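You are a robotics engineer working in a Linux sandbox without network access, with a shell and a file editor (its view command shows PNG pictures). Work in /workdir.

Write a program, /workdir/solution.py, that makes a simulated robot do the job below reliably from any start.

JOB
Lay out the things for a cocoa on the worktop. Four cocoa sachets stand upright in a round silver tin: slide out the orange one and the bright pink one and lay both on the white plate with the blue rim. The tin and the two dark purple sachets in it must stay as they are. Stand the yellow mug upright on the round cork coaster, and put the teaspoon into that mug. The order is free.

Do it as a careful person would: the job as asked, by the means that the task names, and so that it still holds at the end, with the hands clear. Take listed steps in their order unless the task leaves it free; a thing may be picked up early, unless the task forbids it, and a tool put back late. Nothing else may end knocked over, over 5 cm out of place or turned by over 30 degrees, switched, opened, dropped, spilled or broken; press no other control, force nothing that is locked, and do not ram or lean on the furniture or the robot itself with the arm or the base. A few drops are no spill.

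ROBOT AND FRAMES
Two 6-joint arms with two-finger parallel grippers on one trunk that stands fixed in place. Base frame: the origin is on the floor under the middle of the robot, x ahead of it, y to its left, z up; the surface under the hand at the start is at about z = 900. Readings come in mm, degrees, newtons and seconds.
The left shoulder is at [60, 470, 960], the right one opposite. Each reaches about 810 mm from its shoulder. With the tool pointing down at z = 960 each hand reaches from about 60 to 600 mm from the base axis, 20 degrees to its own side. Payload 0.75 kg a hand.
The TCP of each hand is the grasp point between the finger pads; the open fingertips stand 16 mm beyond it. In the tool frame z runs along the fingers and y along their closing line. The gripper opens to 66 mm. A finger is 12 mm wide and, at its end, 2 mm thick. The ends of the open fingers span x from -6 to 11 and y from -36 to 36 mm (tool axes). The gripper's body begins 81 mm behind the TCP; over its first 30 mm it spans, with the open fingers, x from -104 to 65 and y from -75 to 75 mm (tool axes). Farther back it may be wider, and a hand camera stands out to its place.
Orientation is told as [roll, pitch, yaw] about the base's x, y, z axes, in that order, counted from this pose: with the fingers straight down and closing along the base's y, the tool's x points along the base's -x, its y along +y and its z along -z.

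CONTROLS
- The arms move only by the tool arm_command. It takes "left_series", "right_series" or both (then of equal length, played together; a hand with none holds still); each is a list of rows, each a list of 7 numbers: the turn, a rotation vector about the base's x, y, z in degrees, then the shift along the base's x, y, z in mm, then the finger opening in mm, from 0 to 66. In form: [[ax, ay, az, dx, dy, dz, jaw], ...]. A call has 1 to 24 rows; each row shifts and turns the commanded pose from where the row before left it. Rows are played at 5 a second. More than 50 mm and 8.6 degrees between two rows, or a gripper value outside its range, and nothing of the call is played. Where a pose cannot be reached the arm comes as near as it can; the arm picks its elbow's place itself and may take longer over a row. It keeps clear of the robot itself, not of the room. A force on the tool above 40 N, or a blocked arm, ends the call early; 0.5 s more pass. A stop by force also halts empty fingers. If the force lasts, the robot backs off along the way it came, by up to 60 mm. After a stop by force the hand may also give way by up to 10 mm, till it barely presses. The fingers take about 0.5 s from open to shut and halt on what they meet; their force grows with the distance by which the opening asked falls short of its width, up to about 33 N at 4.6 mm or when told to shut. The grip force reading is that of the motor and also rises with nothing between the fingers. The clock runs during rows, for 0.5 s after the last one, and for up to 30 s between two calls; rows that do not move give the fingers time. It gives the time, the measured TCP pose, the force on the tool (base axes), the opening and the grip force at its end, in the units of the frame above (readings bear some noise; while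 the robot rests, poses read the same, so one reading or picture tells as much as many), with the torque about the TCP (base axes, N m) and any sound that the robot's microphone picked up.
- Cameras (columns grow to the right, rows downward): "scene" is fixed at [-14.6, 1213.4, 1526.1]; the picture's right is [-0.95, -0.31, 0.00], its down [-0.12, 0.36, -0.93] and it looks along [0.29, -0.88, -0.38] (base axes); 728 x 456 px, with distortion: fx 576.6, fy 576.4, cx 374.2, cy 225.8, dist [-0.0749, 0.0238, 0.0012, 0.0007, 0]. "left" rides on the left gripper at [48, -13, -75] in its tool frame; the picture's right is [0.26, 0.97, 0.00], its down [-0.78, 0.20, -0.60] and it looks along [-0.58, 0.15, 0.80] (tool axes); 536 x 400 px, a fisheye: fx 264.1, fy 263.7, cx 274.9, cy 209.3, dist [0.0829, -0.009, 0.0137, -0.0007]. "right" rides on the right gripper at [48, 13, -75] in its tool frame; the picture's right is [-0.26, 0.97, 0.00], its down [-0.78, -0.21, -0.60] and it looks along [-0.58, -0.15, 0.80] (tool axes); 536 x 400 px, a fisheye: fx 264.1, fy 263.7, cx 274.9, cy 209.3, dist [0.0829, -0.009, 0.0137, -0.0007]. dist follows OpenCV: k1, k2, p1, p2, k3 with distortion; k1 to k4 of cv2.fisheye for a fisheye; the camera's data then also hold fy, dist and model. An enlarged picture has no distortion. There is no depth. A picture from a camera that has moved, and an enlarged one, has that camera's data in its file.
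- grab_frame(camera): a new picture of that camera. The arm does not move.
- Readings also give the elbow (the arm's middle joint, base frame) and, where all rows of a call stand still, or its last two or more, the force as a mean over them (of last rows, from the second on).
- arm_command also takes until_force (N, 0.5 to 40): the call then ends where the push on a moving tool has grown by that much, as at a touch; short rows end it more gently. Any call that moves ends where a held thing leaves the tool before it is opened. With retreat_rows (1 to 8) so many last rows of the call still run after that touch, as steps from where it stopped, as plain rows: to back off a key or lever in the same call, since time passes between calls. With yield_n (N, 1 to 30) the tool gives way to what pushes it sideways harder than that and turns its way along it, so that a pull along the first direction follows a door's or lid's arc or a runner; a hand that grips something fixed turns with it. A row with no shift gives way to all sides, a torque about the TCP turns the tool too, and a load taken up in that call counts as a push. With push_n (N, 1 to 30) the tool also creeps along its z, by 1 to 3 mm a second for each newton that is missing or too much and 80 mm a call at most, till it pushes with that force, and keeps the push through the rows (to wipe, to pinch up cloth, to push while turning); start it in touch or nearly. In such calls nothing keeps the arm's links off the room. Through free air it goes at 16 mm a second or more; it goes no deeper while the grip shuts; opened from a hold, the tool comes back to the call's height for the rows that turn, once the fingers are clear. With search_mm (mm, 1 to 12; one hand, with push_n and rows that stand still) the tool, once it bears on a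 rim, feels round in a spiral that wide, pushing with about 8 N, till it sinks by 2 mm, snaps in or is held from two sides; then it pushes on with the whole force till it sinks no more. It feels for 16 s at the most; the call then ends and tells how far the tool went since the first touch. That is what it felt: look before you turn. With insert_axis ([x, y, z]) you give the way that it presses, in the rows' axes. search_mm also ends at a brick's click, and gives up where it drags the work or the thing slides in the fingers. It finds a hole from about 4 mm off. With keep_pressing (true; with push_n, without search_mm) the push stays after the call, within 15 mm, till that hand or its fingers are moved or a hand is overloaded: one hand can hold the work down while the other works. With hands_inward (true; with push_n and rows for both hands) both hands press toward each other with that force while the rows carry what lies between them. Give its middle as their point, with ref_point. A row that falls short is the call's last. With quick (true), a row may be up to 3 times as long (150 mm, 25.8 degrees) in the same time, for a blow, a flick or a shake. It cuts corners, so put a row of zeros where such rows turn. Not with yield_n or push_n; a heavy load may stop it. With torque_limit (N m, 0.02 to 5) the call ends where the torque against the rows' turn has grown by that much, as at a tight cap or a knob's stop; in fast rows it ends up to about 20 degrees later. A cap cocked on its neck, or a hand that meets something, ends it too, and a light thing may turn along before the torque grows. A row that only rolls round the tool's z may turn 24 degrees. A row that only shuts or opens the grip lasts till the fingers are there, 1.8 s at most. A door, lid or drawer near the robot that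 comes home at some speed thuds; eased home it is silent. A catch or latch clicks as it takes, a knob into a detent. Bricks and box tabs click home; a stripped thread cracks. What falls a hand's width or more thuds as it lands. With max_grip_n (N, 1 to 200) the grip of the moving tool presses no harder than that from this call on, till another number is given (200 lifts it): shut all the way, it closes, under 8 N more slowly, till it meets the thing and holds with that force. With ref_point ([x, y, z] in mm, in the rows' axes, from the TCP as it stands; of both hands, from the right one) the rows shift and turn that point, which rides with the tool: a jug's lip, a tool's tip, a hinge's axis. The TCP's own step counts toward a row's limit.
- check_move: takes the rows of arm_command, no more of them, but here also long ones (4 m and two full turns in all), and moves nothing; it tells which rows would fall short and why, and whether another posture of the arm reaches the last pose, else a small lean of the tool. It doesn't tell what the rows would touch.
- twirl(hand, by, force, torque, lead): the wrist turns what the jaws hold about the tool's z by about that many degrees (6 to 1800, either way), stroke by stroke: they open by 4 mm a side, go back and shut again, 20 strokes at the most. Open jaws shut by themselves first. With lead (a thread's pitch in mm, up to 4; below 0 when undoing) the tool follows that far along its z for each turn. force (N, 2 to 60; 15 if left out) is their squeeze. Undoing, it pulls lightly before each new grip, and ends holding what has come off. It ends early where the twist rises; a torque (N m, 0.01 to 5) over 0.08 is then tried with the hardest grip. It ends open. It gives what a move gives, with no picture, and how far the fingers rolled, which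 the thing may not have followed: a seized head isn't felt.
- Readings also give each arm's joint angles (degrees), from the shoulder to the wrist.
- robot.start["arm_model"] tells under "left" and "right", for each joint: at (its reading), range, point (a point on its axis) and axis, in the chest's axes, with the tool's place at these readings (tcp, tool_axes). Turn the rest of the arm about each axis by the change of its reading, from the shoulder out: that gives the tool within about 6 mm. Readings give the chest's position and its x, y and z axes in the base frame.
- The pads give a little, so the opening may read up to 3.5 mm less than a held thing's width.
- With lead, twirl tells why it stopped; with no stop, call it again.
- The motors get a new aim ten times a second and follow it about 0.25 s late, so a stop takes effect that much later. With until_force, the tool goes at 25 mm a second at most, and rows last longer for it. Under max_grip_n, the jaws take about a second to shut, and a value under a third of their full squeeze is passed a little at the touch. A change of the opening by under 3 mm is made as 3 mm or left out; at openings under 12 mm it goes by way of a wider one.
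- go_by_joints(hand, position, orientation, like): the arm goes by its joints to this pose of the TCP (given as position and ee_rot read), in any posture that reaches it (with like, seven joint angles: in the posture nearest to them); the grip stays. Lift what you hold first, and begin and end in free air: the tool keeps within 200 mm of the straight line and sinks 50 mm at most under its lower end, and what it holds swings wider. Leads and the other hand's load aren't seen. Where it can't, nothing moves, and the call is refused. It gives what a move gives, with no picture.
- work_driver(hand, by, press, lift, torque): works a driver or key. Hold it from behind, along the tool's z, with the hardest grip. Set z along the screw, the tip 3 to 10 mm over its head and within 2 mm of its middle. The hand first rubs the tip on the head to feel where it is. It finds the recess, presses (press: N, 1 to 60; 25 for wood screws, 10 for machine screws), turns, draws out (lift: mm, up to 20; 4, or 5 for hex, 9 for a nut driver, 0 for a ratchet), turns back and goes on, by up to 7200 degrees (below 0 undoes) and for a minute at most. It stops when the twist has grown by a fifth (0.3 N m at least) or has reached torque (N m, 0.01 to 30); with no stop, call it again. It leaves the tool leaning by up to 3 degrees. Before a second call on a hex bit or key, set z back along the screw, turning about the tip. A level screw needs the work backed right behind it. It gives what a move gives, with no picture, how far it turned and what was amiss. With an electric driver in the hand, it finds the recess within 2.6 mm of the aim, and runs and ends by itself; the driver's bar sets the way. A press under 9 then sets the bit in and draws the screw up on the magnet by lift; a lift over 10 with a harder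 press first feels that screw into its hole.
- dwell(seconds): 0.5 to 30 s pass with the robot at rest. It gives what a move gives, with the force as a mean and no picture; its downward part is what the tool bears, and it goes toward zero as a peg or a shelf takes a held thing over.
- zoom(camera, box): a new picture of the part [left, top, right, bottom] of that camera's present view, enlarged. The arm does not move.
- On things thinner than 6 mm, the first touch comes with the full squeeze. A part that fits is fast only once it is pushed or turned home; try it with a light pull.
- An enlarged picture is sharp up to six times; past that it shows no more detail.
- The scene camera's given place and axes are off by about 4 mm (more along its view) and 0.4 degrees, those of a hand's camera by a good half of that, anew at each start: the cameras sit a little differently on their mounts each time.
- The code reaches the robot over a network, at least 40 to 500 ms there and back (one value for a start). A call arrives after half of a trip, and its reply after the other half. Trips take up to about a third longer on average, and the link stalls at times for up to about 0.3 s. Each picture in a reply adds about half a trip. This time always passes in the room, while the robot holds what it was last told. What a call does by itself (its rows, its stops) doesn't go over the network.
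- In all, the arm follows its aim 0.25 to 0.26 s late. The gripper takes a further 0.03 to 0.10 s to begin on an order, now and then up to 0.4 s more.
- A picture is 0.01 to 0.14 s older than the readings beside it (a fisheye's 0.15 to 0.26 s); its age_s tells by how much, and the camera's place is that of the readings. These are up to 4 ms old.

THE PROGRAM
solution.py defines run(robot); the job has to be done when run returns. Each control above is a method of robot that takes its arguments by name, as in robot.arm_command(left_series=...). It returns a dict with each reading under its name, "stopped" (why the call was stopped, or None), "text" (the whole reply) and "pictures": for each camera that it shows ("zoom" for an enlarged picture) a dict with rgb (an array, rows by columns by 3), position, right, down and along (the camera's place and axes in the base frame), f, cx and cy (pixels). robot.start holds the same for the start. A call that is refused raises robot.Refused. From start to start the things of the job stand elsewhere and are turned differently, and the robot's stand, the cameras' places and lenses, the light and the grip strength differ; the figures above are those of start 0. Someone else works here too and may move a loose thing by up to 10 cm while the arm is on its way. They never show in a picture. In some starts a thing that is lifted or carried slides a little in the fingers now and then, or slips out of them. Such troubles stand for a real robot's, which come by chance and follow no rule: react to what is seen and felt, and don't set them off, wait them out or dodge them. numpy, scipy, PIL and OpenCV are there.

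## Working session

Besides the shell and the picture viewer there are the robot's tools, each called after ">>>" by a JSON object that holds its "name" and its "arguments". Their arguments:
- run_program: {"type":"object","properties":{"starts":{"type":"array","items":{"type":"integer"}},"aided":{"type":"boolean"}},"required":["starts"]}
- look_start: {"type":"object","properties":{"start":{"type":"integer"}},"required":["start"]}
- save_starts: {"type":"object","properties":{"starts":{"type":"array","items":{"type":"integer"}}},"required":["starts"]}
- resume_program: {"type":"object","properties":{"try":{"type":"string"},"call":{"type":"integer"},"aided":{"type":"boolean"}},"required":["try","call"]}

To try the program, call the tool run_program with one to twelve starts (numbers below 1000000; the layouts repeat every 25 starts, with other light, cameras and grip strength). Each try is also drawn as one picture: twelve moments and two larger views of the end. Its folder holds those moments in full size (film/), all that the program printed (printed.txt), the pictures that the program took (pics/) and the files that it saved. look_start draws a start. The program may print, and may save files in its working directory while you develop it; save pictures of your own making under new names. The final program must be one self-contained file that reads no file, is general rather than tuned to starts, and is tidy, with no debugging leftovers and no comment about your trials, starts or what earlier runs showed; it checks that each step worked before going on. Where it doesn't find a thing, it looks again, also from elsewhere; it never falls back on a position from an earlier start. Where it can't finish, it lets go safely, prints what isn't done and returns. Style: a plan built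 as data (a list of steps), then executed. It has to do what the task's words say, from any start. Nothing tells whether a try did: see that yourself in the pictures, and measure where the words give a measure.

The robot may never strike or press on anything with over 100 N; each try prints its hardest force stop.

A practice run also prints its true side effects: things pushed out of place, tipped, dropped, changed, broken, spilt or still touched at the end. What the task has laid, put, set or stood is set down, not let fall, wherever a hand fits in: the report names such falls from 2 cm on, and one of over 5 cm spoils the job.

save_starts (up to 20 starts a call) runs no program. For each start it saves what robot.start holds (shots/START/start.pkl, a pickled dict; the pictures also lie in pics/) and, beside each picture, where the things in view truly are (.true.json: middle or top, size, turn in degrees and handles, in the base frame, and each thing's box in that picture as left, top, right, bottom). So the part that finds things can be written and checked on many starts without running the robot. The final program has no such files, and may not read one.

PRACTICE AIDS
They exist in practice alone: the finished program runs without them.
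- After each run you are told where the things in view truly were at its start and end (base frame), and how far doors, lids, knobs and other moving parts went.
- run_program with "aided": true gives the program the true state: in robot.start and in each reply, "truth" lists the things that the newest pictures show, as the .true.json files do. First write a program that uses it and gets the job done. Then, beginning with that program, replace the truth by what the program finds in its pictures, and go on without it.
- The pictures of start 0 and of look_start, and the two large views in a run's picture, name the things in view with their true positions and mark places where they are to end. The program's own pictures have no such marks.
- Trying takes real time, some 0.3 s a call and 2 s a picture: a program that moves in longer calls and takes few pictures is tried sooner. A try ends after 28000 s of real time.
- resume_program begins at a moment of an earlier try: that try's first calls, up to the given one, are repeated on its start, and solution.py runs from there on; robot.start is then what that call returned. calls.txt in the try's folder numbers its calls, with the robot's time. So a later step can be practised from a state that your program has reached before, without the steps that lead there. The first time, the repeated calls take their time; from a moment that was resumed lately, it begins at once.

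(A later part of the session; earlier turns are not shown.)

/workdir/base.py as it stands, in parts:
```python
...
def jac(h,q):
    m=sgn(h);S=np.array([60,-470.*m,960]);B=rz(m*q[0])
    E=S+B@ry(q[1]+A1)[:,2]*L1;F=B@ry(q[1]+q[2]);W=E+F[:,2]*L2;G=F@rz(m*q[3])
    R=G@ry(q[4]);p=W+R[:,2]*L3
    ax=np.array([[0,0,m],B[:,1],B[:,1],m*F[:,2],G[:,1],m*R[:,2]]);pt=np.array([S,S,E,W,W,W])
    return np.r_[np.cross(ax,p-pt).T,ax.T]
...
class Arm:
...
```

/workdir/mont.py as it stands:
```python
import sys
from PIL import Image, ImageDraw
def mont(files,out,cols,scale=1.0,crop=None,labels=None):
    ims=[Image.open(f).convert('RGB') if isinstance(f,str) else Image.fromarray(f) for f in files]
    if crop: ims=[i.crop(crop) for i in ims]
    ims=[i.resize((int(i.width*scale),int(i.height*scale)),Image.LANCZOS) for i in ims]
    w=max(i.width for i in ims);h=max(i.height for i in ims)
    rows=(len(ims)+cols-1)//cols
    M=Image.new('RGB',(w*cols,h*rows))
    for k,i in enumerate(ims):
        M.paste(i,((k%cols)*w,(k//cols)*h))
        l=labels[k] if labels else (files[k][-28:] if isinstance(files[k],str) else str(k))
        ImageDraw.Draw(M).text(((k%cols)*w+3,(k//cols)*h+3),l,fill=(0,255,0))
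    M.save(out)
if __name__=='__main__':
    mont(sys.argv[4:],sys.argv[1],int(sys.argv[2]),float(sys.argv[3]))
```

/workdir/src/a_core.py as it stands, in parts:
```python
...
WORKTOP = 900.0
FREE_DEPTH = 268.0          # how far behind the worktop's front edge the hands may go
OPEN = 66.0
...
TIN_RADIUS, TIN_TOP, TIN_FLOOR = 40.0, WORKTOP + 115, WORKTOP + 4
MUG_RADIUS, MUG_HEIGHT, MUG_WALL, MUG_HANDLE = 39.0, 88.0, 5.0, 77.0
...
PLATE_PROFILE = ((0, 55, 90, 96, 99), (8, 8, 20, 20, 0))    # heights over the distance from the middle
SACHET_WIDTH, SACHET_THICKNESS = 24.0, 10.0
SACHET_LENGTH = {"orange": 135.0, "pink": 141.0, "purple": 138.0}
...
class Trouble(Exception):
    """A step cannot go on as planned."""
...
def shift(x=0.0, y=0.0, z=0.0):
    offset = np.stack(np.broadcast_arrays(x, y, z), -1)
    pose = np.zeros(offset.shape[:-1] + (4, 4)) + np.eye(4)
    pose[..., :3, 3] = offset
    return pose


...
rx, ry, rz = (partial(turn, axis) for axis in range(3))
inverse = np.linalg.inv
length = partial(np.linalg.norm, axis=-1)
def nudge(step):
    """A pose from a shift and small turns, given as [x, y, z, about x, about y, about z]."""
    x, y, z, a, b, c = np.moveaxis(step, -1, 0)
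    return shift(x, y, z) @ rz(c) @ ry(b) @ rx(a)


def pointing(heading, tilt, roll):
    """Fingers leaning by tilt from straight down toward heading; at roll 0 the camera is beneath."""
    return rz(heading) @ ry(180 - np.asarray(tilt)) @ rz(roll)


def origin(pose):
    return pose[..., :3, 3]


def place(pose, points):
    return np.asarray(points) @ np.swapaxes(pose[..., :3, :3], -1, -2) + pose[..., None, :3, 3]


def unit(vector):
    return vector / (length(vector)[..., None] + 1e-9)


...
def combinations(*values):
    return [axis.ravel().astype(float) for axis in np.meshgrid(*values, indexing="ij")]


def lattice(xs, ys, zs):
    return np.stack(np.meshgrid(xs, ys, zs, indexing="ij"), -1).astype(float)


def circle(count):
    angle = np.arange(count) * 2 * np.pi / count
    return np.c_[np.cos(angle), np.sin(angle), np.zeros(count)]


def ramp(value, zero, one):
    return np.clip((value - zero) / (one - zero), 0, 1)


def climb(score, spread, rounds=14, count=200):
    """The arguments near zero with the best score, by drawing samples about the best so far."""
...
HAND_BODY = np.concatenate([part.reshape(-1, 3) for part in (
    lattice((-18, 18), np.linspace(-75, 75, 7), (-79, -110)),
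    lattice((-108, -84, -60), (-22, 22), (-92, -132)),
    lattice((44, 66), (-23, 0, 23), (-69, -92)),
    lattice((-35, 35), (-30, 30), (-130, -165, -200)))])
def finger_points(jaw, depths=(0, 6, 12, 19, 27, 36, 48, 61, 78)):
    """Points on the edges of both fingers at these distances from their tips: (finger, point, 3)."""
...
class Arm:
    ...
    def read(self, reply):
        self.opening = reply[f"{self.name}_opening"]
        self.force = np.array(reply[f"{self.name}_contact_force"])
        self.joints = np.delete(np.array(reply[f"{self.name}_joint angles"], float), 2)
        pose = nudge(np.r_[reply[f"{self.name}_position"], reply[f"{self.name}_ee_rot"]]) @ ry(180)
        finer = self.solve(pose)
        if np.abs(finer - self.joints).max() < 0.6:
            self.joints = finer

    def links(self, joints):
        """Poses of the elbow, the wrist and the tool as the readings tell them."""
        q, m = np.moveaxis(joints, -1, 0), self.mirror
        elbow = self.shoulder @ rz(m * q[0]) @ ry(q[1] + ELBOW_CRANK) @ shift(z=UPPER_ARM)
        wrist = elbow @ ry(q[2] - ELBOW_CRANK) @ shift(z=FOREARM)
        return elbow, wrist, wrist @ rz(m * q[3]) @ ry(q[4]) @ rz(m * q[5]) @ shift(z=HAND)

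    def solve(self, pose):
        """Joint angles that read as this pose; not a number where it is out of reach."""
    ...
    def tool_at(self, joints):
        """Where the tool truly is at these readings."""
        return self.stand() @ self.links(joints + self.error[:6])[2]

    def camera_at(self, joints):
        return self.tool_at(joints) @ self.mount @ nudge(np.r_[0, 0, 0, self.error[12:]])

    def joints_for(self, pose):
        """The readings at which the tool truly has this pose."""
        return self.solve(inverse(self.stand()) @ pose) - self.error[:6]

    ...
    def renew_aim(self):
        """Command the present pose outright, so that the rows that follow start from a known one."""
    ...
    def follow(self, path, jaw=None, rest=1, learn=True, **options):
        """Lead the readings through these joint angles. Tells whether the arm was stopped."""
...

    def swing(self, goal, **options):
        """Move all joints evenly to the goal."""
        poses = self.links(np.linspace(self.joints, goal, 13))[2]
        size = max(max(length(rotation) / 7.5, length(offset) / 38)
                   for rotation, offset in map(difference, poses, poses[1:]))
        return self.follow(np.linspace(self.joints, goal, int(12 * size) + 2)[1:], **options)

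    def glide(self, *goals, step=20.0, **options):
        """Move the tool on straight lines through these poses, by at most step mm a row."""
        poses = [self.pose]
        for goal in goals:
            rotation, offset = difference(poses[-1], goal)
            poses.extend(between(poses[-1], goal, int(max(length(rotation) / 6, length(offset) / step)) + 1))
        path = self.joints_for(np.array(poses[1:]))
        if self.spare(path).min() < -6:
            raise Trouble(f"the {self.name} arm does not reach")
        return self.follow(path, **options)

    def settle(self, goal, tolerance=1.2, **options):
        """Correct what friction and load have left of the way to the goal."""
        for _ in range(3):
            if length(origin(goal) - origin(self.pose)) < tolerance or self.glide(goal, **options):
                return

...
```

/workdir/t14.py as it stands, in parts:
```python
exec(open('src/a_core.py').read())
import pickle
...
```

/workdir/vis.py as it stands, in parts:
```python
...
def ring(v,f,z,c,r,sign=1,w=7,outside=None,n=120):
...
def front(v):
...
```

```bash
cd /workdir/src && cat > b_sight.py <<'E'


# ---------------------------------------------------------------------------------------- pictures

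def hue_near(hue, middle, width, fringe):
    return ramp(np.abs((hue - middle + 180) % 360 - 180), width + fringe, width)


CUES = {    # how much a pixel looks like something, from its hue, saturation and value
    "cork": lambda h, s, v: hue_near(h, 35, 7, 5) * ramp(s, 0.08, 0.42) * ramp(s, 0.85, 0.75) * ramp(v, 0.4, 0.55),
    "blue": lambda h, s, v: hue_near(h, 205, 20, 15) * ramp(s, 0.05, 0.4) * ramp(v, 0.25, 0.4),
    "yellow": lambda h, s, v: hue_near(h, 49, 6, 4) * ramp(s, 0.2, 0.6) * ramp(v, 0.2, 0.35),
    "orange": lambda h, s, v: hue_near(h, 28, 9, 7) * ramp(s, 0.5, 0.72) * ramp(v, 0.25, 0.7),
    "pink": lambda h, s, v: hue_near(h, 319, 16, 8) * ramp(s, 0.15, 0.4) * ramp(v, 0.25, 0.7),
    "purple": lambda h, s, v: hue_near(h, 280, 14, 8) * ramp(s, 0.3, 0.6) * ramp(v, 0.15, 0.45),
    "contents": lambda h, s, v: np.maximum(ramp(v, 0.6, 0.25), hue_near(h, 330, 65, 5) * ramp(s, 0.25, 0.6)),
    "pale": lambda h, s, v: ramp(v * (1 - s), 0.3, 0.5),
    "light": lambda h, s, v: np.minimum(v, 1),
}


class Sight:
    """One picture of a hand's camera, with the worktop taken as white."""

    def __init__(self, arm, picture):
        self.arm, self.joints, self.opening, self.lens = arm, arm.joints, arm.opening, picture
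        self.camera = arm.camera_at(self.joints)
        rgb = cv2.GaussianBlur(picture["rgb"].astype(np.float32), (0, 0), 0.7)
        pixels = rgb[::4, ::4].reshape(-1, 3)
        peak = pixels.max(1)
        grey = (pixels.min(1) > 0.78 * peak) & (peak > 0.55 * np.percentile(peak, 95)) & (peak < 252)
        self.rgb = rgb / (np.median(pixels[grey], 0) if grey.sum() > 50 else np.float32(200))
        self.hsv = cv2.split(cv2.cvtColor(self.rgb, cv2.COLOR_RGB2HSV))
        self.cues = {"open": self.unhidden()}

    def unhidden(self):
        """1 where the picture shows the room, 0 on the fingers and at the border."""
        fingers = np.zeros(self.rgb.shape[:2], np.uint8)
        for points in finger_points(self.opening):
            outline = self.pixels(place(inverse(self.arm.mount), points))
            cv2.fillConvexPoly(fingers, cv2.convexHull(outline.astype(np.int32)), 1)
        dark = np.uint8(self.hsv[2] < 0.5)
        hidden = cv2.dilate(cv2.dilate(fingers, np.ones((21, 21))) & dark, np.ones((7, 7)))
        return np.pad(np.float32(1 - hidden[3:-3, 3:-3]), 3)

    def pixels(self, local):
        lens = self.lens
        off_axis = np.hypot(local[..., 0], local[..., 1]) + 1e-9
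        angle = np.minimum(np.arctan2(off_axis, local[..., 2]), 1.6)
        k1, k2, k3, k4 = lens["dist"]
        square = angle * angle
        scale = angle * (1 + square * (k1 + square * (k2 + square * (k3 + square * k4)))) / off_axis
        return np.float32(local[..., :2] * scale[..., None] * (lens["f"], lens["fy"]) + (lens["cx"], lens["cy"]))

    def local(self, points):
        return (points - origin(self.camera)) @ self.camera[:3, :3]

    def cue(self, name):
        if name not in self.cues:
            self.cues[name] = np.float32(CUES[name](*self.hsv))
        return self.cues[name]

    def sample(self, points, *names):
        """The named cues where the picture shows these points of the room."""
        pixels = self.pixels(self.local(points)).reshape(-1, points.shape[-2], 2)
        return [np.concatenate([cv2.remap(self.cue(name), part, None, cv2.INTER_LINEAR)
                                for part in np.split(pixels, range(30000, len(pixels), 30000))]
                               ).reshape(points.shape[:-1]) for name in names]


# The three edges of a fingertip that its camera sees: a point, their direction, and outward from it.
FINGER_EDGES = (((-1.7, 0, 16.2), (-9, 2.5, -25), (-1, -0.5, 0)),
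                ((0.3, 0, 16.2), (5.5, 0, 0), (0, -1, 0)),
                ((7.7, 2.9, 16.2), (5.2, 10.2, -25), (1, 0, 1)))


def find_mount(arm, sights):
    """Shift the camera on its mount till the fingertips are where the pictures show them."""
    def score(steps, blur):
        total, eye = 0, origin(arm.mount) + steps[:, None]
        for sight in sights:
            for side in ([1, -1, 1], [1, 1, 1]):
                for start, run, outward in np.multiply(FINGER_EDGES, side):
                    rays = start + [0, side[1] * sight.opening / 2, 0] + np.linspace(0.1, 1, 8)[:, None] * run - eye
                    normal = unit(np.cross(run, rays))
                    normal *= blur * np.sign(normal @ outward)[..., None]
                    outer, inner = (cv2.remap(sight.cue("light"), sight.pixels(points @ arm.mount[:3, :3]), None,
                                              cv2.INTER_LINEAR) for points in (rays + normal, rays - normal))
                    total = total + (outer - inner).sum(1)
        return total

    for blur, spread in ((1.5, 2.5), (0.35, 0.9)):
        arm.mount[:3, 3] += climb(partial(score, blur=blur), [spread] * 3, rounds=8)


# A ring: its cue, whether that lies inside (+1) or outside (-1) of it, its radius and height, the
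# cues of which some must show inside it, and the widest angle from above at which it can be measured.
Ring = namedtuple("Ring", "cue side radius height inside slant")
RINGS = {
    "coaster": Ring("cork", 1, 49.5, 3, ("cork", "yellow"), 55),
    "plate": Ring("blue", -1, 84.3, 15, ("pale",), 55),
    "tin": Ring("contents", 1, 38.8, 115, ("purple",), 50),
    "mug": Ring("yellow", -1, 32.4, 87, (), 48),
}


def steepest_drop(profiles):
    """Along each row: where the values fall fastest, and by how much they fall there."""
    slope = -ndimage.gaussian_filter1d(profiles, 2, axis=1, order=1, mode="nearest")
    row, last = np.arange(len(profiles)), profiles.shape[1] - 1
    at = np.clip(slope.argmax(1), 1, last - 1)
    before, peak, after = (slope[row, at + k] for k in (-1, 0, 1))
    finer = np.clip(0.5 * (before - after) / np.minimum(before - 2 * peak + after, -1e-9), -1, 1)
    drop = profiles[row, np.maximum(at - 6, 0)] - profiles[row, np.minimum(at + 6, last)]
    return at + finer, np.where((at > 2) & (at < last - 2), drop, 0)


def ring_guesses(sight, ring, height):
    """The likeliest middles of a ring, by a Hough transform of the picture laid flat at its height."""
    plane = lattice(np.arange(170, 640, 2.5), np.arange(-480, 640, 2.5), [height])[:, :, 0]
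    cue, visible = sight.sample(plane, ring.cue, "open")
    slopes = [visible * slope for slope in np.gradient(cv2.GaussianBlur(cue, (0, 0), 1))]
    reach = int(ring.radius / 2.5) + 6
    offsets = np.mgrid[-reach:reach + 1, -reach:reach + 1] * 2.5
    distance = np.hypot(*offsets) + 1e-9
    band = np.exp(-0.5 * ((distance - ring.radius) / 3.5) ** 2) / ring.radius
    votes = sum(cv2.filter2D(slope, -1, np.float32(-ring.side * band * offset / distance))
                for slope, offset in zip(slopes, offsets))
    votes[unit(origin(sight.camera) - plane)[..., 2] < np.cos(np.radians(ring.slant))] = 0
    for _ in range(3):
        if votes.max() < 0.4:
            return
        middle = plane.reshape(-1, 3)[votes.argmax()]
        votes[length(plane - middle) < 25] = 0
        yield middle


def trace_ring(sight, ring, middle):
    """Points on the edge of a ring near this middle, as far as they agree with a slight ellipse."""
    spokes = circle(96)
    x, y = spokes[:, 0], spokes[:, 1]
    basis, stiffness = np.c_[np.ones(96), x, y, x * x - y * y, 2 * x * y], np.diag([0.01, 0.01, 0.01, 0.5, 0.5])
    radius = np.full(96, ring.radius)
    for width in (8, 4):
        offsets = np.linspace(-width, width, 41) * ring.side
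        cue, visible = sight.sample(middle + (radius[:, None] + offsets)[..., None] * spokes[:, None], ring.cue, "open")
        at, drop = steepest_drop(cue)
        found, good = radius + np.interp(at, np.arange(41), offsets), (drop > 0.35) & (visible.min(1) > 0.5)
        weight = good * 1.0
        for _ in range(8):
            shape = np.linalg.solve(basis.T * weight @ basis + stiffness, basis.T * weight @ (found - ring.radius))
            radius = ring.radius + basis @ shape
            weight = good / (1 + ((found - radius) / 0.7) ** 2)
    good &= (np.abs(found - radius) < 1.2) & (np.abs(shape[[0, 3, 4]]).max() < 0.13 * ring.radius)
    return (middle + found[:, None] * spokes)[good]


def find_ring(sight, ring, height):
    """The middle of a ring and points on it, or None."""
    best = None
    if origin(sight.camera)[2] < height + 45:
        return None
    for middle in ring_guesses(sight, ring, height):
        inner = middle + circle(24)[:, None] * np.linspace(0.3, 0.95, 8)[:, None] * ring.radius
        if ring.inside and np.max(sight.sample(inner, *ring.inside), 0).mean() < 0.08:
            continue
        points = trace_ring(sight, ring, middle)
        if len(points) > (36 if best is None else len(best[1])):
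            best = middle, points
    return best


def find_front_edge(sight):
    """Points on the worktop's front edge: a thin brown line with the pale top behind it."""
    plane = lattice(np.arange(200, 330), np.arange(-330, 620, 10), [WORKTOP])[:, :, 0].swapaxes(0, 1)
    sight.cues["blueness"] = ramp(sight.rgb[..., 2], 0.35, 0.85)
    sight.cues["warmth"] = sight.rgb[..., 0] - sight.rgb[..., 2]
    pale, warmth, visible = sight.sample(plane, "blueness", "warmth", "open")
    slope = ndimage.gaussian_filter1d(pale, 1.5, axis=1, order=1)
    peaks = ((slope == ndimage.maximum_filter1d(slope, 3)) & (slope > 0.08)
             & (ndimage.maximum_filter1d(warmth, 6, origin=1) > 0.12)
             & (ndimage.minimum_filter1d(visible, 11, mode="constant") > 0.5)
             & (unit(origin(sight.camera) - plane)[..., 2] > 0.5))
    before, peak, after = (np.roll(slope, k, 1)[peaks] for k in (1, 0, -1))
    points = plane[peaks]
    points[:, 0] += 0.5 * (before - after) / np.minimum(before - 2 * peak + after, -1e-9)
    if len(points) < 12:
        return None
    skew, anchor = combinations(np.arange(-0.12, 0.12, 0.005), np.arange(len(points)))
    offset = points - points[anchor.astype(int), None]
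    on_line = np.abs(offset[..., 0] - skew[:, None] * offset[..., 1]) < 1.2
    points = points[on_line[on_line.sum(1).argmax()]]
    return points if len(points) >= 12 else None


# --------------------------------------------------------------------------------------- landmarks

Landmark = namedtuple("Landmark", "kind place")     # place: [x, y, z], kept up to date in place
Tracing = namedtuple("Tracing", "sight landmark rays")


class Atlas:
    """Adjusts the landmarks' places and the arms' errors together, so that all pictures agree."""

    def __init__(self, arms):
        self.arms, self.tracings = arms, []
        self.front = Landmark("front", np.array([260.0, 0.0, WORKTOP]))     # its x, and its skew in mm a metre
        self.landmarks = [self.front]

    def trace(self, sight, landmark, points):
        picks = np.unique(np.linspace(0, len(points) - 1, 20).astype(int))
        self.tracings.append(Tracing(sight, landmark, unit(sight.local(points[picks]))))

    def take_in(self, sight, heights):
        """Find the front edge and the rings at these heights. Gives the landmarks that were seen."""
        edge, seen = find_front_edge(sight), {}
        if edge is not None:
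            self.trace(sight, self.front, edge)
        for kind, height in heights.items():
            found = find_ring(sight, RINGS[kind], height)
            if found is not None:
                seen[kind] = Landmark(kind, found[0].copy())
                self.trace(sight, seen[kind], found[1])
        known = list(self.landmarks)
        self.landmarks += seen.values()
        doubt = self.adjust()
        for kind, new in list(seen.items()):
            twins = [(self.mismatch(doubt, old, new), number) for number, old in enumerate(known)
                     if old.kind == kind and old.place[2] == new.place[2]]
            if twins and min(twins)[0] < 3.5:
                seen[kind] = old = known[min(twins)[1]]
                self.tracings = [t._replace(landmark=old) if t.landmark is new else t for t in self.tracings]
        self.landmarks = known + [mark for mark in seen.values() if all(mark is not old for old in known)]
        self.adjust()
        return seen

    def number(self, landmark):
        return next(number for number, other in enumerate(self.landmarks) if other is landmark)

    def mismatch(self, doubt, one, other):
        """By how many standard deviations two landmarks differ in place."""
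        picker = np.kron(np.eye(len(self.landmarks))[[self.number(one)]]
                         - np.eye(len(self.landmarks))[[self.number(other)]], np.eye(2))
        offset = (one.place - other.place)[:2]
        return np.sqrt(offset @ np.linalg.solve(picker @ doubt @ picker.T + 1.2 ** 2 * np.eye(2), offset))

    def adjust(self):
        """Least squares over all tracings. Gives the covariance of the landmarks' places."""
        count = 2 * len(self.landmarks)
        if not self.tracings:
            return np.eye(count)
        owner = np.repeat(np.arange(len(self.tracings)), [len(t.rays) for t in self.tracings])
        rays = np.concatenate([t.rays for t in self.tracings])
        joints = np.array([t.sight.joints for t in self.tracings])
        by_first = np.array([t.sight.arm is self.arms[0] for t in self.tracings])[:, None, None]
        mark = np.array([self.number(t.landmark) for t in self.tracings])[owner]
        radius = np.array([RINGS[m.kind].radius if m.kind in RINGS else 0 for m in self.landmarks])[mark]
        height = np.array([m.place[2] for m in self.landmarks])[mark]
        places = np.concatenate([m.place[:2] for m in self.landmarks])
        prior = np.r_[260, 0, places[2:], np.zeros(30)]
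        spread = np.r_[40, 4, np.full(count - 2, 200), Arm.ERROR_SPREAD, Arm.ERROR_SPREAD]

        def misfit(values):
            self.arms[0].error, self.arms[1].error = np.split(values[count:].copy(), 2)
            camera = np.where(by_first, *(arm.camera_at(joints) for arm in self.arms))[owner]
            ray = np.einsum("nij,nj->ni", camera[:, :3, :3], rays)
            reach = (height - camera[:, 2, 3]) / ray[:, 2]
            hit = camera[:, :2, 3] + reach[:, None] * ray[:, :2]
            offset = hit - values[:count].reshape(-1, 2)[mark]
            normal = np.where((mark == 0)[:, None], [1, 0], unit(offset))
            miss = np.where(mark == 0, offset[:, 0] - values[1] * hit[:, 1] / 1000, length(offset) - radius)
            pixels = 264 * miss / reach * ray[:, 2] / np.hypot((ray[:, :2] * normal).sum(1), ray[:, 2])
            softened = pixels / (1 + np.abs(pixels) / 1.5) ** 0.5
            return np.r_[softened / 0.8, (values - prior) / spread]

        fit = optimize.least_squares(misfit, np.r_[places, self.arms[0].error, self.arms[1].error],
                                     x_scale=np.minimum(spread, 5), ftol=1e-4, max_nfev=15)
        self.arms[0].error, self.arms[1].error = np.split(fit.x[count:], 2)
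        for landmark, values in zip(self.landmarks, fit.x[:count].reshape(-1, 2)):
            landmark.place[:2] = values
        return inverse(fit.jac.T @ fit.jac)[:count, :count]
E
cd /workdir && cat > dv.py <<'E'
"offline helpers"
import glob,pickle,json,time,sys,os
import numpy as np
np.set_printoptions(precision=1,suppress=True,linewidth=200)
from mont import mont
SRC=''.join(open(f).read() for f in sorted(glob.glob('/workdir/src/[a-y]_*.py')))
exec(compile(SRC,'/workdir/v/_src.py','exec'));open('/workdir/v/_src.py','w').write(SRC)
class Stub:
    class Refused(Exception): pass
    def __init__(s,start): s.start=start
def start_of(s): return pickle.load(open(f'/workdir/shots/{s%25}/start.pkl','rb'))
def layout(s):
    th={}
    for c in ['scene','left','right']:
        for t in json.load(open(f'/workdir/shots/{s%25}/pics/000_{c}.true.json'))['things']:
            if t['centre'] not in [u['centre'] for u in th.get(t['name'],[])]: th.setdefault(t['name'],[]).append(t)
    return th
def mugmid(t): return np.array(t['centre'][:2])-19*np.array([np.cos(np.radians(t['yaw'])),np.sin(np.radians(t['yaw']))])
def ringtruth(th):
    T={}
    for k,n in dict(coaster='cork coaster',plate='side plate',tin='sachet tin',mug='mug').items():
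        if n in th: T[k]=mugmid(th[n][0]) if k=='mug' else np.array(th[n][0]['centre'][:2])
    return T
def dots(sight,P,im=None,col=(0,255,0),r=1,k=1):
    im=cv2.resize(sight.lens['rgb'],None,fx=k,fy=k,interpolation=cv2.INTER_CUBIC) if im is None else im
    for u in sight.pixels(sight.local(np.asarray(P).reshape(-1,3))): cv2.circle(im,(int(round((u[0]+.5)*k-.5)),int(round((u[1]+.5)*k-.5))),r,col,-1)
    return im
E
cat > t15.py <<'E'
from dv import *
t0=time.time();n=0;miss={k:0 for k in RINGS};got=dict(miss)
for s in range(25):
    r=Stub(start_of(s));T=ringtruth(layout(s))
    for h in ('left','right'):
        a=Arm(r,h);S=Sight(a,r.start['pictures'][h]);out=[]
        for k,g in RINGS.items():
            f=find_ring(S,g,900+g.height)
            if f is not None:
                e=length(f[0][:2]-T[k]);out.append('%s %d e%.0f%s'%(k,len(f[1]),e,' !!!!' if e>45 else ''))
        e=find_front_edge(S);m0=origin(a.mount).copy();find_mount(a,[S])
        print(s,h,out,None if e is None else (len(e),e[:,0].mean().round()),origin(a.mount)-m0)
print(time.time()-t0)
E
python3 t15.py
```

```text
0 left ['plate 37 e3'] (40, np.float64(270.0)) [ 1.3 -1.6 -2.5]
0 right ['coaster 90 e2'] (44, np.float64(260.0)) [ 2.6 -2.4 -4.5]
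1 left ['plate 46 e18'] (22, np.float64(254.0)) [ 3.3 -1.4 -3.4]
1 right ['coaster 61 e10'] (49, np.float64(262.0)) [ 0.2  0.9 -4.4]
2 left [] (48, np.float64(265.0)) [-2.7  3.7  0.8]
2 right ['coaster 82 e6', 'mug 38 e7'] (47, np.float64(262.0)) [ 0.3  1.6 -0.1]
3 left ['coaster 44 e30'] (35, np.float64(240.0)) [-5.6  0.8  2.5]
3 right ['coaster 83 e24'] (55, np.float64(270.0)) [-2.1 -0.4  2.4]
4 left [] (54, np.float64(260.0)) [ 0.2  0.7 -1.2]
4 right ['coaster 83 e13'] (37, np.float64(264.0)) [-1.2  0.1 -2. ]
5 left [] (25, np.float64(250.0)) [-0.7  0.8  1. ]
5 right ['coaster 62 e21'] (47, np.float64(252.0)) [-3.6 -0.4  2.4]
6 left [] (24, np.float64(268.0)) [-1.6 -0.  -0.9]
6 right ['coaster 69 e36'] (48, np.float64(289.0)) [ 2.6 -2.3  3.9]
7 left ['plate 40 e12'] (33, np.float64(267.0)) [-1.6 -1.1  1.6]
7 right ['coaster 40 e9'] (19, np.float64(260.0)) [ 2.6  1.3 -2.9]
8 left ['coaster 41 e11'] (44, np.float64(272.0)) [ 1.3  0.6 -2.5]
8 right ['coaster 96 e17'] (50, np.float64(246.0)) [-2.2  0.2  1.7]
9 left ['coaster 42 e20'] (43, np.float64(263.0)) [0.6 0.2 2.1]
9 right ['coaster 49 e30'] (20, np.float64(259.0)) [ 3.5  1.7 -1. ]
10 left [] (28, np.float64(267.0)) [-0.4  1.2 -2. ]
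10 right ['coaster 94 e4', 'mug 50 e7'] (46, np.float64(261.0)) [-2.9 -2.8  2.4]
11 left [] (40, np.float64(271.0)) [ 1.2 -0.2 -0.6]
11 right ['coaster 96 e15', 'mug 53 e10'] (47, np.float64(274.0)) [-0.3 -0.2  2.8]
12 left ['coaster 55 e21'] (41, np.float64(257.0)) [-1.3 -0.  -0.8]
12 right ['coaster 77 e25', 'mug 47 e10'] (49, np.float64(242.0)) [ 1.6  2.7 -1. ]
13 left ['plate 41 e20'] (40, np.float64(272.0)) [ 2.3 -1.2 -3.4]
13 right ['coaster 56 e11'] (48, np.float64(258.0)) [ 1.7 -1.   2.2]
14 left ['tin 41 e13'] (20, np.float64(271.0)) [1.7 2.4 0.7]
14 right ['coaster 87 e27'] (46, np.float64(234.0)) [-4.8 -2.5  4.1]
15 left [] (23, np.float64(243.0)) [-2.2 -2.4  0.3]
15 right ['coaster 96 e1'] (50, np.float64(264.0)) [ 2.8  1.6 -0.3]
16 left ['plate 58 e9'] (51, np.float64(259.0)) [-0.  -1.1  0. ]
16 right ['coaster 96 e4'] (50, np.float64(268.0)) [ 1.7 -1.2  1.7]
17 left ['plate 57 e8', 'tin 39 e4'] (46, np.float64(270.0)) [ 1.3 -1.  -2.9]
17 right ['coaster 74 e5'] (47, np.float64(260.0)) [ 0.  -1.4  1.3]
18 left ['coaster 39 e19', 'tin 39 e6'] (28, np.float64(256.0)) [-0.7  0.6  1.5]
18 right ['coaster 96 e6'] (41, np.float64(267.0)) [-0.6 -0.  -1.9]
19 left ['coaster 73 e13', 'plate 43 e6'] (31, np.float64(259.0)) [-1.3  0.6  1.3]
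19 right ['coaster 81 e11'] (51, np.float64(261.0)) [ 0.3  0.6 -6. ]
20 left ['coaster 46 e9', 'plate 72 e10'] (60, np.float64(258.0)) [ 0.6 -0.2  3.5]
20 right ['coaster 91 e7'] (51, np.float64(255.0)) [-0.3  0.2  1. ]
21 left ['plate 60 e11'] (41, np.float64(261.0)) [ 0.2 -0.1 -1.8]
21 right ['coaster 90 e9'] (48, np.float64(270.0)) [ 0.7 -2.  -1.1]
22 left ['coaster 65 e43'] (30, np.float64(245.0)) [-0.7  0.7 -1.4]
22 right ['coaster 70 e18', 'mug 41 e14'] (41, np.float64(277.0)) [ 1.6 -0.3 -0.9]
23 left ['coaster 45 e18', 'plate 50 e10', 'tin 40 e11'] (60, np.float64(252.0)) [-0.1  1.3  1.6]
23 right [] (13, np.float64(273.0)) [-0.6  0.9  1. ]
24 left [] (39, np.float64(249.0)) [-0.7 -0.6  0.1]
24 right ['coaster 74 e30'] (45, np.float64(244.0)) [ 0.9 -0.2 -1.6]
5.560183763504028
```

```bash
cd /workdir/src && python3 - <<'E'
s=open('a_core.py').read()
old=s[s.index('    def swing('):s.index('    def glide(')]
new='''    def swing(self, *goals, **options):
        """Move all joints evenly from one of these postures to the next."""
        path = [self.joints]
        for goal in goals:
            poses = self.links(np.linspace(path[-1], goal, 13))[2]
            size = max(max(length(rotation) / 7.5, length(offset) / 38)
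                       for rotation, offset in map(difference, poses, poses[1:]))
            path.extend(np.linspace(path[-1], goal, int(np.ceil(12 * size - 1e-6)) + 1)[1:])
        return self.follow(path[1:], **options)

'''
open('a_core.py','w').write(s.replace(old,new))
E
cat > d_room.py <<'E'


# ---------------------------------------------------------------------------------------- the room

def cylinder_gap(points, middle, radius, top):
    beside, above = length(points[..., :2] - middle[:2]) - radius, points[..., 2] - top
    return np.hypot(np.maximum(beside, 0), np.maximum(above, 0)) + np.minimum(np.maximum(beside, above), 0)


def box_gap(points, pose, low, high):
    local = (points - origin(pose)) @ pose[:3, :3]
    outside = np.maximum(np.asarray(low) - local, local - np.asarray(high))
    return length(np.maximum(outside, 0)) + np.minimum(outside.max(-1), 0)


class Room:
    """What is known of the things on the worktop, and how much room they leave to the hands."""

    CELL = 8.0
    GRID = lattice(np.arange(330, 620, CELL), np.arange(-440, 640, CELL), np.arange(WORKTOP + 16, WORKTOP + 230, CELL))

    def __init__(self, arms):
        self.arms, self.atlas = arms, Atlas(arms)
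        self.sights = []
        self.marks = {}         # the newest landmark of each round thing
        self.handle = None      # heading of the mug's handle
        self.sachets = {}       # poses of their top ends, z along them and x across their width
        self.spoon = None       # pose of the handle's end, x toward the bowl
        self.clutter = np.full(self.GRID.shape[:3], 200.0)

    def at(self, kind):
        if kind not in self.marks:
            raise Trouble(f"the {kind} was not found")
        return self.marks[kind].place.copy()

    def take_in(self, sight, heights):
        self.sights.append(sight)
        seen = self.atlas.take_in(sight, heights)
        self.marks.update(seen)
        for each in self.sights:
            each.camera = each.arm.camera_at(each.joints)
        return seen

    def map_clutter(self):
        """Distances to the dark appliances: to the cells that every picture shows as dark."""
        dark, clear = np.zeros((2,) + self.GRID.shape[:3])
        for sight in self.sights:
            sight.cues.setdefault("dim", np.float32(cv2.erode(sight.hsv[2], np.ones((3, 3))) < 0.42))
            dim, visible = sight.sample(self.GRID, "dim", "open")
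            dark, clear = dark + (visible > 0.9) * (dim > 0.5), clear + (visible > 0.9) * (dim <= 0.5)
        solid = (dark >= 3) & (clear <= dark // 5)
        solid &= (self.GRID[..., 2] < TIN_TOP + 40) | (self.GRID[..., 0] > self.back)
        if "tin" in self.marks:
            solid &= cylinder_gap(self.GRID, self.at("tin"), TIN_RADIUS + 15, np.inf) > 0
        if solid.any():
            self.clutter = ndimage.distance_transform_edt(~solid, self.CELL) - self.CELL / 2

    @property
    def back(self):
        return self.atlas.front.place[0] + FREE_DEPTH

    def ground(self, points):
        """Height of the worktop, or of the plate, under these points."""
        if "plate" not in self.marks:
            return np.full(points.shape[:-1], WORKTOP)
        return WORKTOP + np.interp(length(points[..., :2] - self.at("plate")[:2]), *PLATE_PROFILE)

    def gap(self, points, ignore=()):
        """Distance from these points to the nearest thing that stands on the worktop."""
        cell = np.moveaxis((points - self.GRID[0, 0, 0]) / self.CELL, -1, 0)
        beyond = length(points - np.clip(points, self.GRID[0, 0, 0], self.GRID[-1, -1, -1]))
        gaps = [np.hypot(beyond, ndimage.map_coordinates(self.clutter, cell, order=1, mode="nearest"))]
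        if "back" not in ignore:
            gaps.append(self.back - points[..., 0])
        if "tin" in self.marks and "tin" not in ignore:
            gaps.append(cylinder_gap(points, self.at("tin"), TIN_RADIUS, TIN_TOP + 32 * ("tops" not in ignore)))
        if "tops" in ignore:
            half = np.array([SACHET_WIDTH, SACHET_THICKNESS]) / 2
            gaps += [box_gap(points, pose, np.r_[-half, -sachet_length(name)], np.r_[half, 0])
                     for name, pose in self.sachets.items() if name not in ignore]
        if "mug" in self.marks and "mug" not in ignore:
            gaps.append(cylinder_gap(points, self.at("mug"), MUG_RADIUS, self.at("mug")[2] + 1))
        if "mug" in self.marks and self.handle is not None and "handle" not in ignore:
            gaps.append(box_gap(points, shift(*self.at("mug")) @ rz(self.handle), (30, -8, -70), (MUG_HANDLE, 8, -10)))
        return np.min(gaps, 0)

    def robot_gap(self, arm, points):
        """Distance from these points to the trunk, the shoulders and the other arm."""
        other = next(each for each in self.arms if each is not arm)
        elbow, wrist, tool = map(origin, other.links(other.joints))
        balls = [(middle, 110) for middle in np.linspace(tool, wrist, 5)[1:4]]
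        balls += [(middle, 50) for middle in np.linspace(wrist, elbow, 5)]
        return np.min([length(points - middle) - radius for middle, radius in balls]
                      + [cylinder_gap(points, np.zeros(3), 90, np.inf)]
                      + [cylinder_gap(points, origin(each.shoulder), 70, 1020) for each in self.arms], 0)

    def clearance(self, arm, joints, jaw, ignore=(), fine=False):
        """The room left round the arm in these postures. If fine, the fingers may come close to things."""
        tool = arm.tool_at(joints)
        fingers = finger_points(jaw).reshape(-1, 3)
        shape = np.concatenate([fingers, HAND_BODY] + ([] if fine else [arm.load]))
        is_finger = np.arange(len(shape)) < len(fingers)
        points = place(tool, shape)
        floor = np.where(fine & is_finger & (shape[:, 2] > -5), np.inf, points[..., 2] - self.ground(points))
        room = np.minimum(self.gap(points, ignore), floor) * np.where(fine & is_finger, 4, 1)
        elbow, wrist = map(origin, arm.links(joints)[:2])
        forearm = np.moveaxis(np.linspace(wrist, elbow, 4), 0, -2)
        return np.min([room.min(-1), self.robot_gap(arm, points[..., ::3, :]).min(-1),
                       np.minimum(self.gap(forearm), forearm[..., 2] - WORKTOP).min(-1) - 45], 0)

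    def rate(self, arm, poses, jaw, ignore=(), fine=True, least=8.0):
        """The cost of each row of poses (way, stage, 4, 4): infinite if out of reach or cramped."""
        joints = arm.joints_for(poses)
        spare = arm.spare(joints).min(-1)
        cost = np.where(spare > 0, (np.maximum(14 - spare, 0) / 8) ** 2, np.inf)
        reachable = np.flatnonzero(spare > 0)
        for part in np.split(reachable, range(400, len(reachable), 400)) if len(reachable) else ():
            room = self.clearance(arm, joints[part], jaw, ignore, fine).min(-1)
            cost[part] += np.where(room > least, (np.maximum(least + 22 - room, 0) / 11) ** 2, np.inf)
        return cost

    def route(self, arm, goal):
        """Postures that lead the arm to the goal, clear of everything, by as short a way as can be."""
        def detours(joints):
            pose = arm.tool_at(joints)
            homeward = unit((origin(arm.shoulder) - origin(pose)) * [1, 1, 0])
            back, up = combinations((0, 60, 130), (0, 50, 110, 190))
            postures = arm.joints_for(shift(*(back[:, None] * homeward + up[:, None] * [0, 0, 1]).T) @ pose)[1:]
            return np.concatenate([[joints], postures[arm.spare(postures) > -5]])

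        def leg(start, end, count):
            start, end = np.broadcast_arrays(start, end)
            room = self.clearance(arm, np.linspace(start, end, count), max(arm.jaw, arm.opening)).min(0)
            return room, length((end - start) * [1, 1, 1, 0.5, 0.5, 0.3])

        first, last = detours(arm.joints), detours(goal)
        (out, out_way), (into, into_way) = leg(arm.joints, first, 8), leg(last, goal, 8)
        middle, middle_way = leg(first[:, None], last, 18)
        rooms, enough = (out[:, None], middle, into), (min(out[0], 30), 35, min(into[0], 30))
        lack = sum(np.maximum(wanted - room, 0) for room, wanted in zip(rooms, enough))
        i, j = np.unravel_index((out_way[:, None] + middle_way + into_way + 6 * lack).argmin(), middle.shape)
        if min(out[i], middle[i, j], into[j]) < min(out[0] - 2, into[0] - 2, 10):
            raise Trouble(f"no free way for the {arm.name} arm")
        return first[i], last[j], goal


def sachet_length(name):
    return SACHET_LENGTH[name.split()[0]]
E
cat > e_job.py <<'E'


# ----------------------------------------------------------------------------------------- the job

# Where each hand looks from at first, and where it waits: x, y, z, heading, tilt, roll.
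SURVEY = {
    "right": [(330, -215, 1135, 45, 15, 0), (380, -100, 1140, 62, 43, -160), (390, -290, 1140, 45, 43, -150)],
    "left": [(330, 300, 1125, -40, 10, 30), (350, 320, 1140, -60, 43, 170), (390, 140, 1150, -66, 43, 180)],
}
WAITING = {"right": (300, -400, 1150, 35, 30, -110), "left": (300, 430, 1150, -35, 30, 110)}


class Job:
    def __init__(self, robot):
        self.robot = robot
        self.left, self.right = Arm(robot, "left"), Arm(robot, "right")
        self.arms = {"left": self.left, "right": self.right}
        self.room = Room((self.left, self.right))
        self.mug_foot = WORKTOP

    def travel(self, arm, pose, jaw=None):
        if not arm.aim_known:
            arm.renew_aim()
        if arm.swing(*self.room.route(arm, arm.joints_for(pose)), jaw=jaw, rest=2):
            raise Trouble(f"the {arm.name} arm was stopped on its way")

    def go_to_station(self, arm, station):
        self.travel(arm, shift(*station[:3]) @ pointing(*station[3:]))

    def picture(self, arm):
        return Sight(arm, self.robot.grab_frame(camera=arm.name)["pictures"][arm.name])

    def look(self, arm):
        sight = self.picture(arm)
        heights = {kind: WORKTOP + ring.height for kind, ring in RINGS.items()}
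        return sight, self.room.take_in(sight, heights)

    def survey(self):
        for name, arm in self.arms.items():
            sight = Sight(arm, self.robot.start["pictures"][name])
            find_mount(arm, [sight])
            sight.camera = arm.camera_at(sight.joints)
            self.room.take_in(sight, {kind: WORKTOP + ring.height for kind, ring in RINGS.items()})
        self.go_to_station(self.left, SURVEY["left"][0])
        for name, stations in SURVEY.items():
            arm = self.arms[name]
            for station in stations:
                self.go_to_station(arm, station)
                self.look(arm)
            find_mount(arm, [sight for sight in self.room.sights if sight.arm is arm])
        self.room.map_clutter()

    def view_from_above(self, arm, target, distances=(190, 230), slants=(0, 12, 24, 36), avoid=None):
        """Bring the arm's camera to where it has a free view of this point."""
        slant, bearing, spin, distance = combinations(slants, range(0, 360, 45), range(0, 360, 15), distances)
        camera = shift(*target) @ pointing(bearing, slant, spin) @ shift(z=-distance) @ rx(-19)
        poses = camera @ inverse(arm.mount)
        cost = self.room.rate(arm, poses[:, None], OPEN, fine=False, least=18)
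        cost += (slant / 22) ** 2 + (distance - distances[0]) / 60
        cost += np.nan_to_num(length(arm.joints_for(poses) - arm.joints)) / 120
        line = np.linspace(target, origin(camera), 8)[2:]
        cost += 3 * ramp(self.room.gap(line, ("back",)).min(0), 25, 0)
        if not np.isfinite(cost.min()):
            raise Trouble(f"the {arm.name} hand finds no place to look from")
        self.travel(arm, poses[cost.argmin()])
E
cd /workdir && cat > devtail.py <<'E'


# ======================================================================= development wrapper
import pickle as _pickle, time as _time, traceback as _tb
np.set_printoptions(precision=1, suppress=True, linewidth=200)
class _Logged:
    def __init__(s, robot):
        s._r = robot; s.start = robot.start; s.Refused = robot.Refused; s.log = [('start', {}, robot.start)]; s.truth = {}; s.note(robot.start); s.t = 0
    def note(s, r):
        if 'time' in r: s.t = r['time']
        seen = {}
        for t in r.get('truth') or []: seen.setdefault(t['name'], []).append(t)
        s.truth.update(seen)
    def __getattr__(s, name):
        def call(**kw):
            try: r = getattr(s._r, name)(**kw)
            except s.Refused as e:
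                print('  REFUSED', name, e); s.log.append((name, kw, {'refused': str(e)})); raise
            s.log.append((name, kw, r)); s.note(r)
            ex = [l for l in r['text'].split('\n') if l and not l.startswith(('left_', 'right_', 'chest', 'time', 'taken')) and 'allow a turn' not in l]
            if r['stopped'] or ex: print('  #%d t=%.0f %s: %s %s' % (len(s.log) - 1, s.t, name, r['stopped'], str(ex)[:300]))
            return r
        return call
_run = run
def run(robot):
    global ROB
    ROB = _Logged(robot); t = _time.time()
    try: _run(ROB)
    except Exception: print(_tb.format_exc())
    finally:
        print('real %.0f s, cpu %.0f s, robot %.0f s, %d calls' % (_time.time() - t, _time.process_time(), ROB.t, len(ROB.log)))
        if not getattr(robot, 'offline', False): _pickle.dump(ROB.log, open('log.pkl', 'wb'))
E
cat > explore.py <<'E'

def run(robot):
    job = Job(robot); room = job.room; L, R = job.left, job.right
    job.survey()
    def show():
        print('t', robot.t, {k: v.place for k, v in room.marks.items()}, len(room.atlas.landmarks), room.atlas.front.place)
        for a in (L, R): print('   ', a.error, origin(a.mount), np.round(a.lag.T, 2).tolist())
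    show()
    tin = room.at('tin')
    for top, heading in (((tin[0] - 9, tin[1] + 21, 1032), -67), ((tin[0] - 21, tin[1] - 9, 1028), -67)):
        g = shift(*top) @ pointing(heading, 50, 180) @ shift(-2, 0, -10)
        p = shift(z=25) @ g @ shift(z=-55)
        job.travel(L, p); print('arrive', origin(L.pose) - origin(p)); L.settle(p); print('settled', origin(L.pose) - origin(p)); job.look(L)
    job.view_from_above(L, np.array(robot.truth['teaspoon'][0]['centre'])); job.look(L)
    job.go_to_station(L, WAITING['left']); job.look(L)
    job.view_from_above(R, room.at('mug'), distances=(160, 200)); job.look(R)
    show()
E
cat > build.sh <<'E'
#!/bin/bash
# build.sh final | dev | file.py
cd /workdir
case $1 in
 final) cat src/[a-z]_*.py > solution.py;;
 dev) cat src/[a-z]_*.py devtail.py devhooks.py > solution.py;;
 *) cat src/[a-y]_*.py $1 devtail.py > solution.py;;
esac
python3 -c "import ast;ast.parse(open('solution.py').read())" && wc -l solution.py
E
chmod +x build.sh && ./build.sh explore.py && cat > fake.py <<'E'
"kinematic stand-in: no pictures worth anything, but exercises the code"
import sys,pickle,numpy as np
exec(open('solution.py').read())
class Fake:
    offline=True
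    class Refused(Exception): pass
    def __init__(s,n):
        s.start=pickle.load(open(f'shots/{n}/start.pkl','rb'));s.r=dict(s.start);s.a={h:Arm(s,h) for h in('left','right')};s.p={h:a.links(a.joints)[2] for h,a in s.a.items()};s.t=0
        import json;s.start['truth']=sum((json.load(open(f'shots/{n}/pics/000_{c}.true.json'))['things'] for c in ('scene','left','right')),[])
    def rep(s):
        r=dict(s.r,stopped=None,text='',time=s.t);r.pop('pictures')
        for h,p in s.p.items():
            r[h+'_position']=origin(p);r[h+'_ee_rot']=Rotation.from_matrix((p@ry(180))[:3,:3]).as_euler('xyz',degrees=True);r[h+'_joint angles']=np.insert(s.a[h].solve(p),2,0)
        return r
    def go_by_joints(s,hand,position,orientation,like=None): s.p[hand]=nudge(np.r_[position,orientation])@ry(180);return s.rep()
    def arm_command(s,**k):
        for h in s.p:
            for row in k.get(h+'_series',[]):
                assert length(row[:3])<8.6 and length(row[3:6])<50
                p=s.p[h].copy();p[:3,:3]=Rotation.from_rotvec(row[:3],degrees=True).as_matrix()@p[:3,:3];p[:3,3]+=row[3:6];s.p[h]=p;s.t+=.2;s.r[h+'_opening']=row[6]
        s.t+=.5;return s.rep()
    def grab_frame(s,camera):
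        p=dict(s.start['pictures'][camera]);p['rgb']=p['rgb']*0+200;return dict(pictures={camera:p},text='',stopped=None)
if __name__=='__main__': run(Fake(int(sys.argv[1])))
E
python3 fake.py 23
```

```text
842 solution.py
t 24.499999999999957 {'coaster': array([374.9,  -3. , 903. ]), 'tin': array([ 403.3,  106.5, 1015. ])} 3 [243.3  -0.1 900. ]
    [-0.8  0.3  0.2  0.9  1.1  0.9  0.7  0.   0.3 -0.   0.   0.   0.   0.  -0. ] [ 47.5 -11.4 -73.4] [[0.04, 0.02, -0.16, -0.04, -0.04, 0.04], [0.05, 0.02, 0.18, 0.05, 0.04, 0.04]]
    [ 0.3  0.1  0.5  0.4  2.3 -1.1 -0.5 -0.   0.   0.   0.   0.   0.   0.  -0. ] [ 47.   13.6 -74. ] [[-0.07, -0.15, 0.12, 0.1, 0.13, -345.02], [0.07, 0.16, 0.12, 0.1, 0.14, 1.81]]
arrive [-0.6  0.9 -2.1]
settled [0.  0.2 0.1]
arrive [-0.1 -0.3 -0.1]
settled [-0.1 -0.3 -0.1]
Traceback (most recent call last):
  File "<string>", line 838, in run
  File "<string>", line 809, in run
  File "<string>", line 613, in at
Trouble: the mug was not found

real 3 s, cpu 4 s, robot 40 s, 29 calls
```

```bash
cd /workdir && python3 - <<'E'
from dv import *
r=Stub(start_of(0))
for h in SURVEY:
    a=Arm(r,h)
    for v in SURVEY[h]+[WAITING[h]]: print(h,v,a.solve(shift(*v[:3])@pointing(*v[3:])).round())
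a=Arm(r,'right')
for v in [(380,-100,1140,62,43,170),(380,-100,1140,72,43,180),(390,-290,1140,55,43,170),(390,-290,1140,50,43,180),(300,-400,1150,35,30,110)]: print(v,a.solve(shift(*v[:3])@pointing(*v[3:])).round())
E
```

```text
right (330, -215, 1135, 45, 15, 0) [43. -6. 84.  0. 87. -2.]
right (380, -100, 1140, 62, 43, -160) [ 44.  -0.  85.  15.  54. 178.]
right (390, -290, 1140, 45, 43, -150) [ 20. -21. 106.  21.  56. 179.]
right (300, -400, 1150, 35, 30, -110) [   5.  -36.  110.   15.   80. -139.]
left (330, 300, 1125, -40, 10, 30) [ 31. -13.  92.   2.  91. -39.]
left (350, 320, 1140, -60, 43, 170) [  8. -25. 110.  35.  70. 133.]
left (390, 140, 1150, -66, 43, 180) [ 37.  -3.  86.  23.  59. 146.]
left (300, 430, 1150, -35, 30, 110) [  -6.  -36.  110.   19.   83. -149.]
(380, -100, 1140, 62, 43, 170) [ 44.  -0.  85.  15.  54. 148.]
(380, -100, 1140, 72, 43, 180) [ 41.   2.  83.  24.  59. 143.]
(390, -290, 1140, 55, 43, 170) [ 15. -18. 104.  30.  62. 124.]
(390, -290, 1140, 50, 43, 180) [ 17. -20. 105.  25.  59. 141.]
(300, -400, 1150, 35, 30, 110) [  5. -36. 110.  15.  80.  81.]
```

```bash
cd /workdir && python3 - <<'E'
s=open('src/e_job.py').read()
s=s.replace('(380, -100, 1140, 62, 43, -160), (390, -290, 1140, 45, 43, -150)','(380, -100, 1140, 68, 43, 180), (390, -290, 1140, 50, 43, 180)')
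s=s.replace('(300, -400, 1150, 35, 30, -110), "left": (300, 430, 1150, -35, 30, 110)','(300, -400, 1150, 35, 30, 110), "left": (300, 430, 1150, -35, 30, -110)')
open('src/e_job.py','w').write(s)
E
./build.sh explore.py; python3 fake.py 10
```

```text
842 solution.py
t 23.49999999999996 {'plate': array([354.1, 343.5, 915. ]), 'coaster': array([ 433.3, -109.7,  903. ]), 'mug': array([ 315.9, -172.8,  987. ])} 4 [249.1   0.3 900. ]
    [ 0.4 -0.1  0.2  0.7  2.6  0.3 -0.6  0.   0.5  0.  -0.  -0.   0.   0.   0. ] [ 47.2 -11.5 -77.1] [[0.04, 0.02, -0.16, -0.04, -0.04, 0.04], [0.05, 0.02, 0.18, 0.05, 0.04, 0.04]]
    [-0.3 -0.5 -0.1  0.7  2.8 -1.   0.7 -0.   1.5  0.   0.  -0.   0.  -0.  -0. ] [ 44.8   9.9 -72.6] [[-0.08, -0.04, 0.11, 0.09, 0.13, -0.1], [0.08, 0.04, 0.12, 0.09, 0.14, 0.11]]
Traceback (most recent call last):
  File "<string>", line 838, in run
  File "<string>", line 802, in run
  File "<string>", line 613, in at
Trouble: the tin was not found

real 2 s, cpu 3 s, robot 23 s, 18 calls
```

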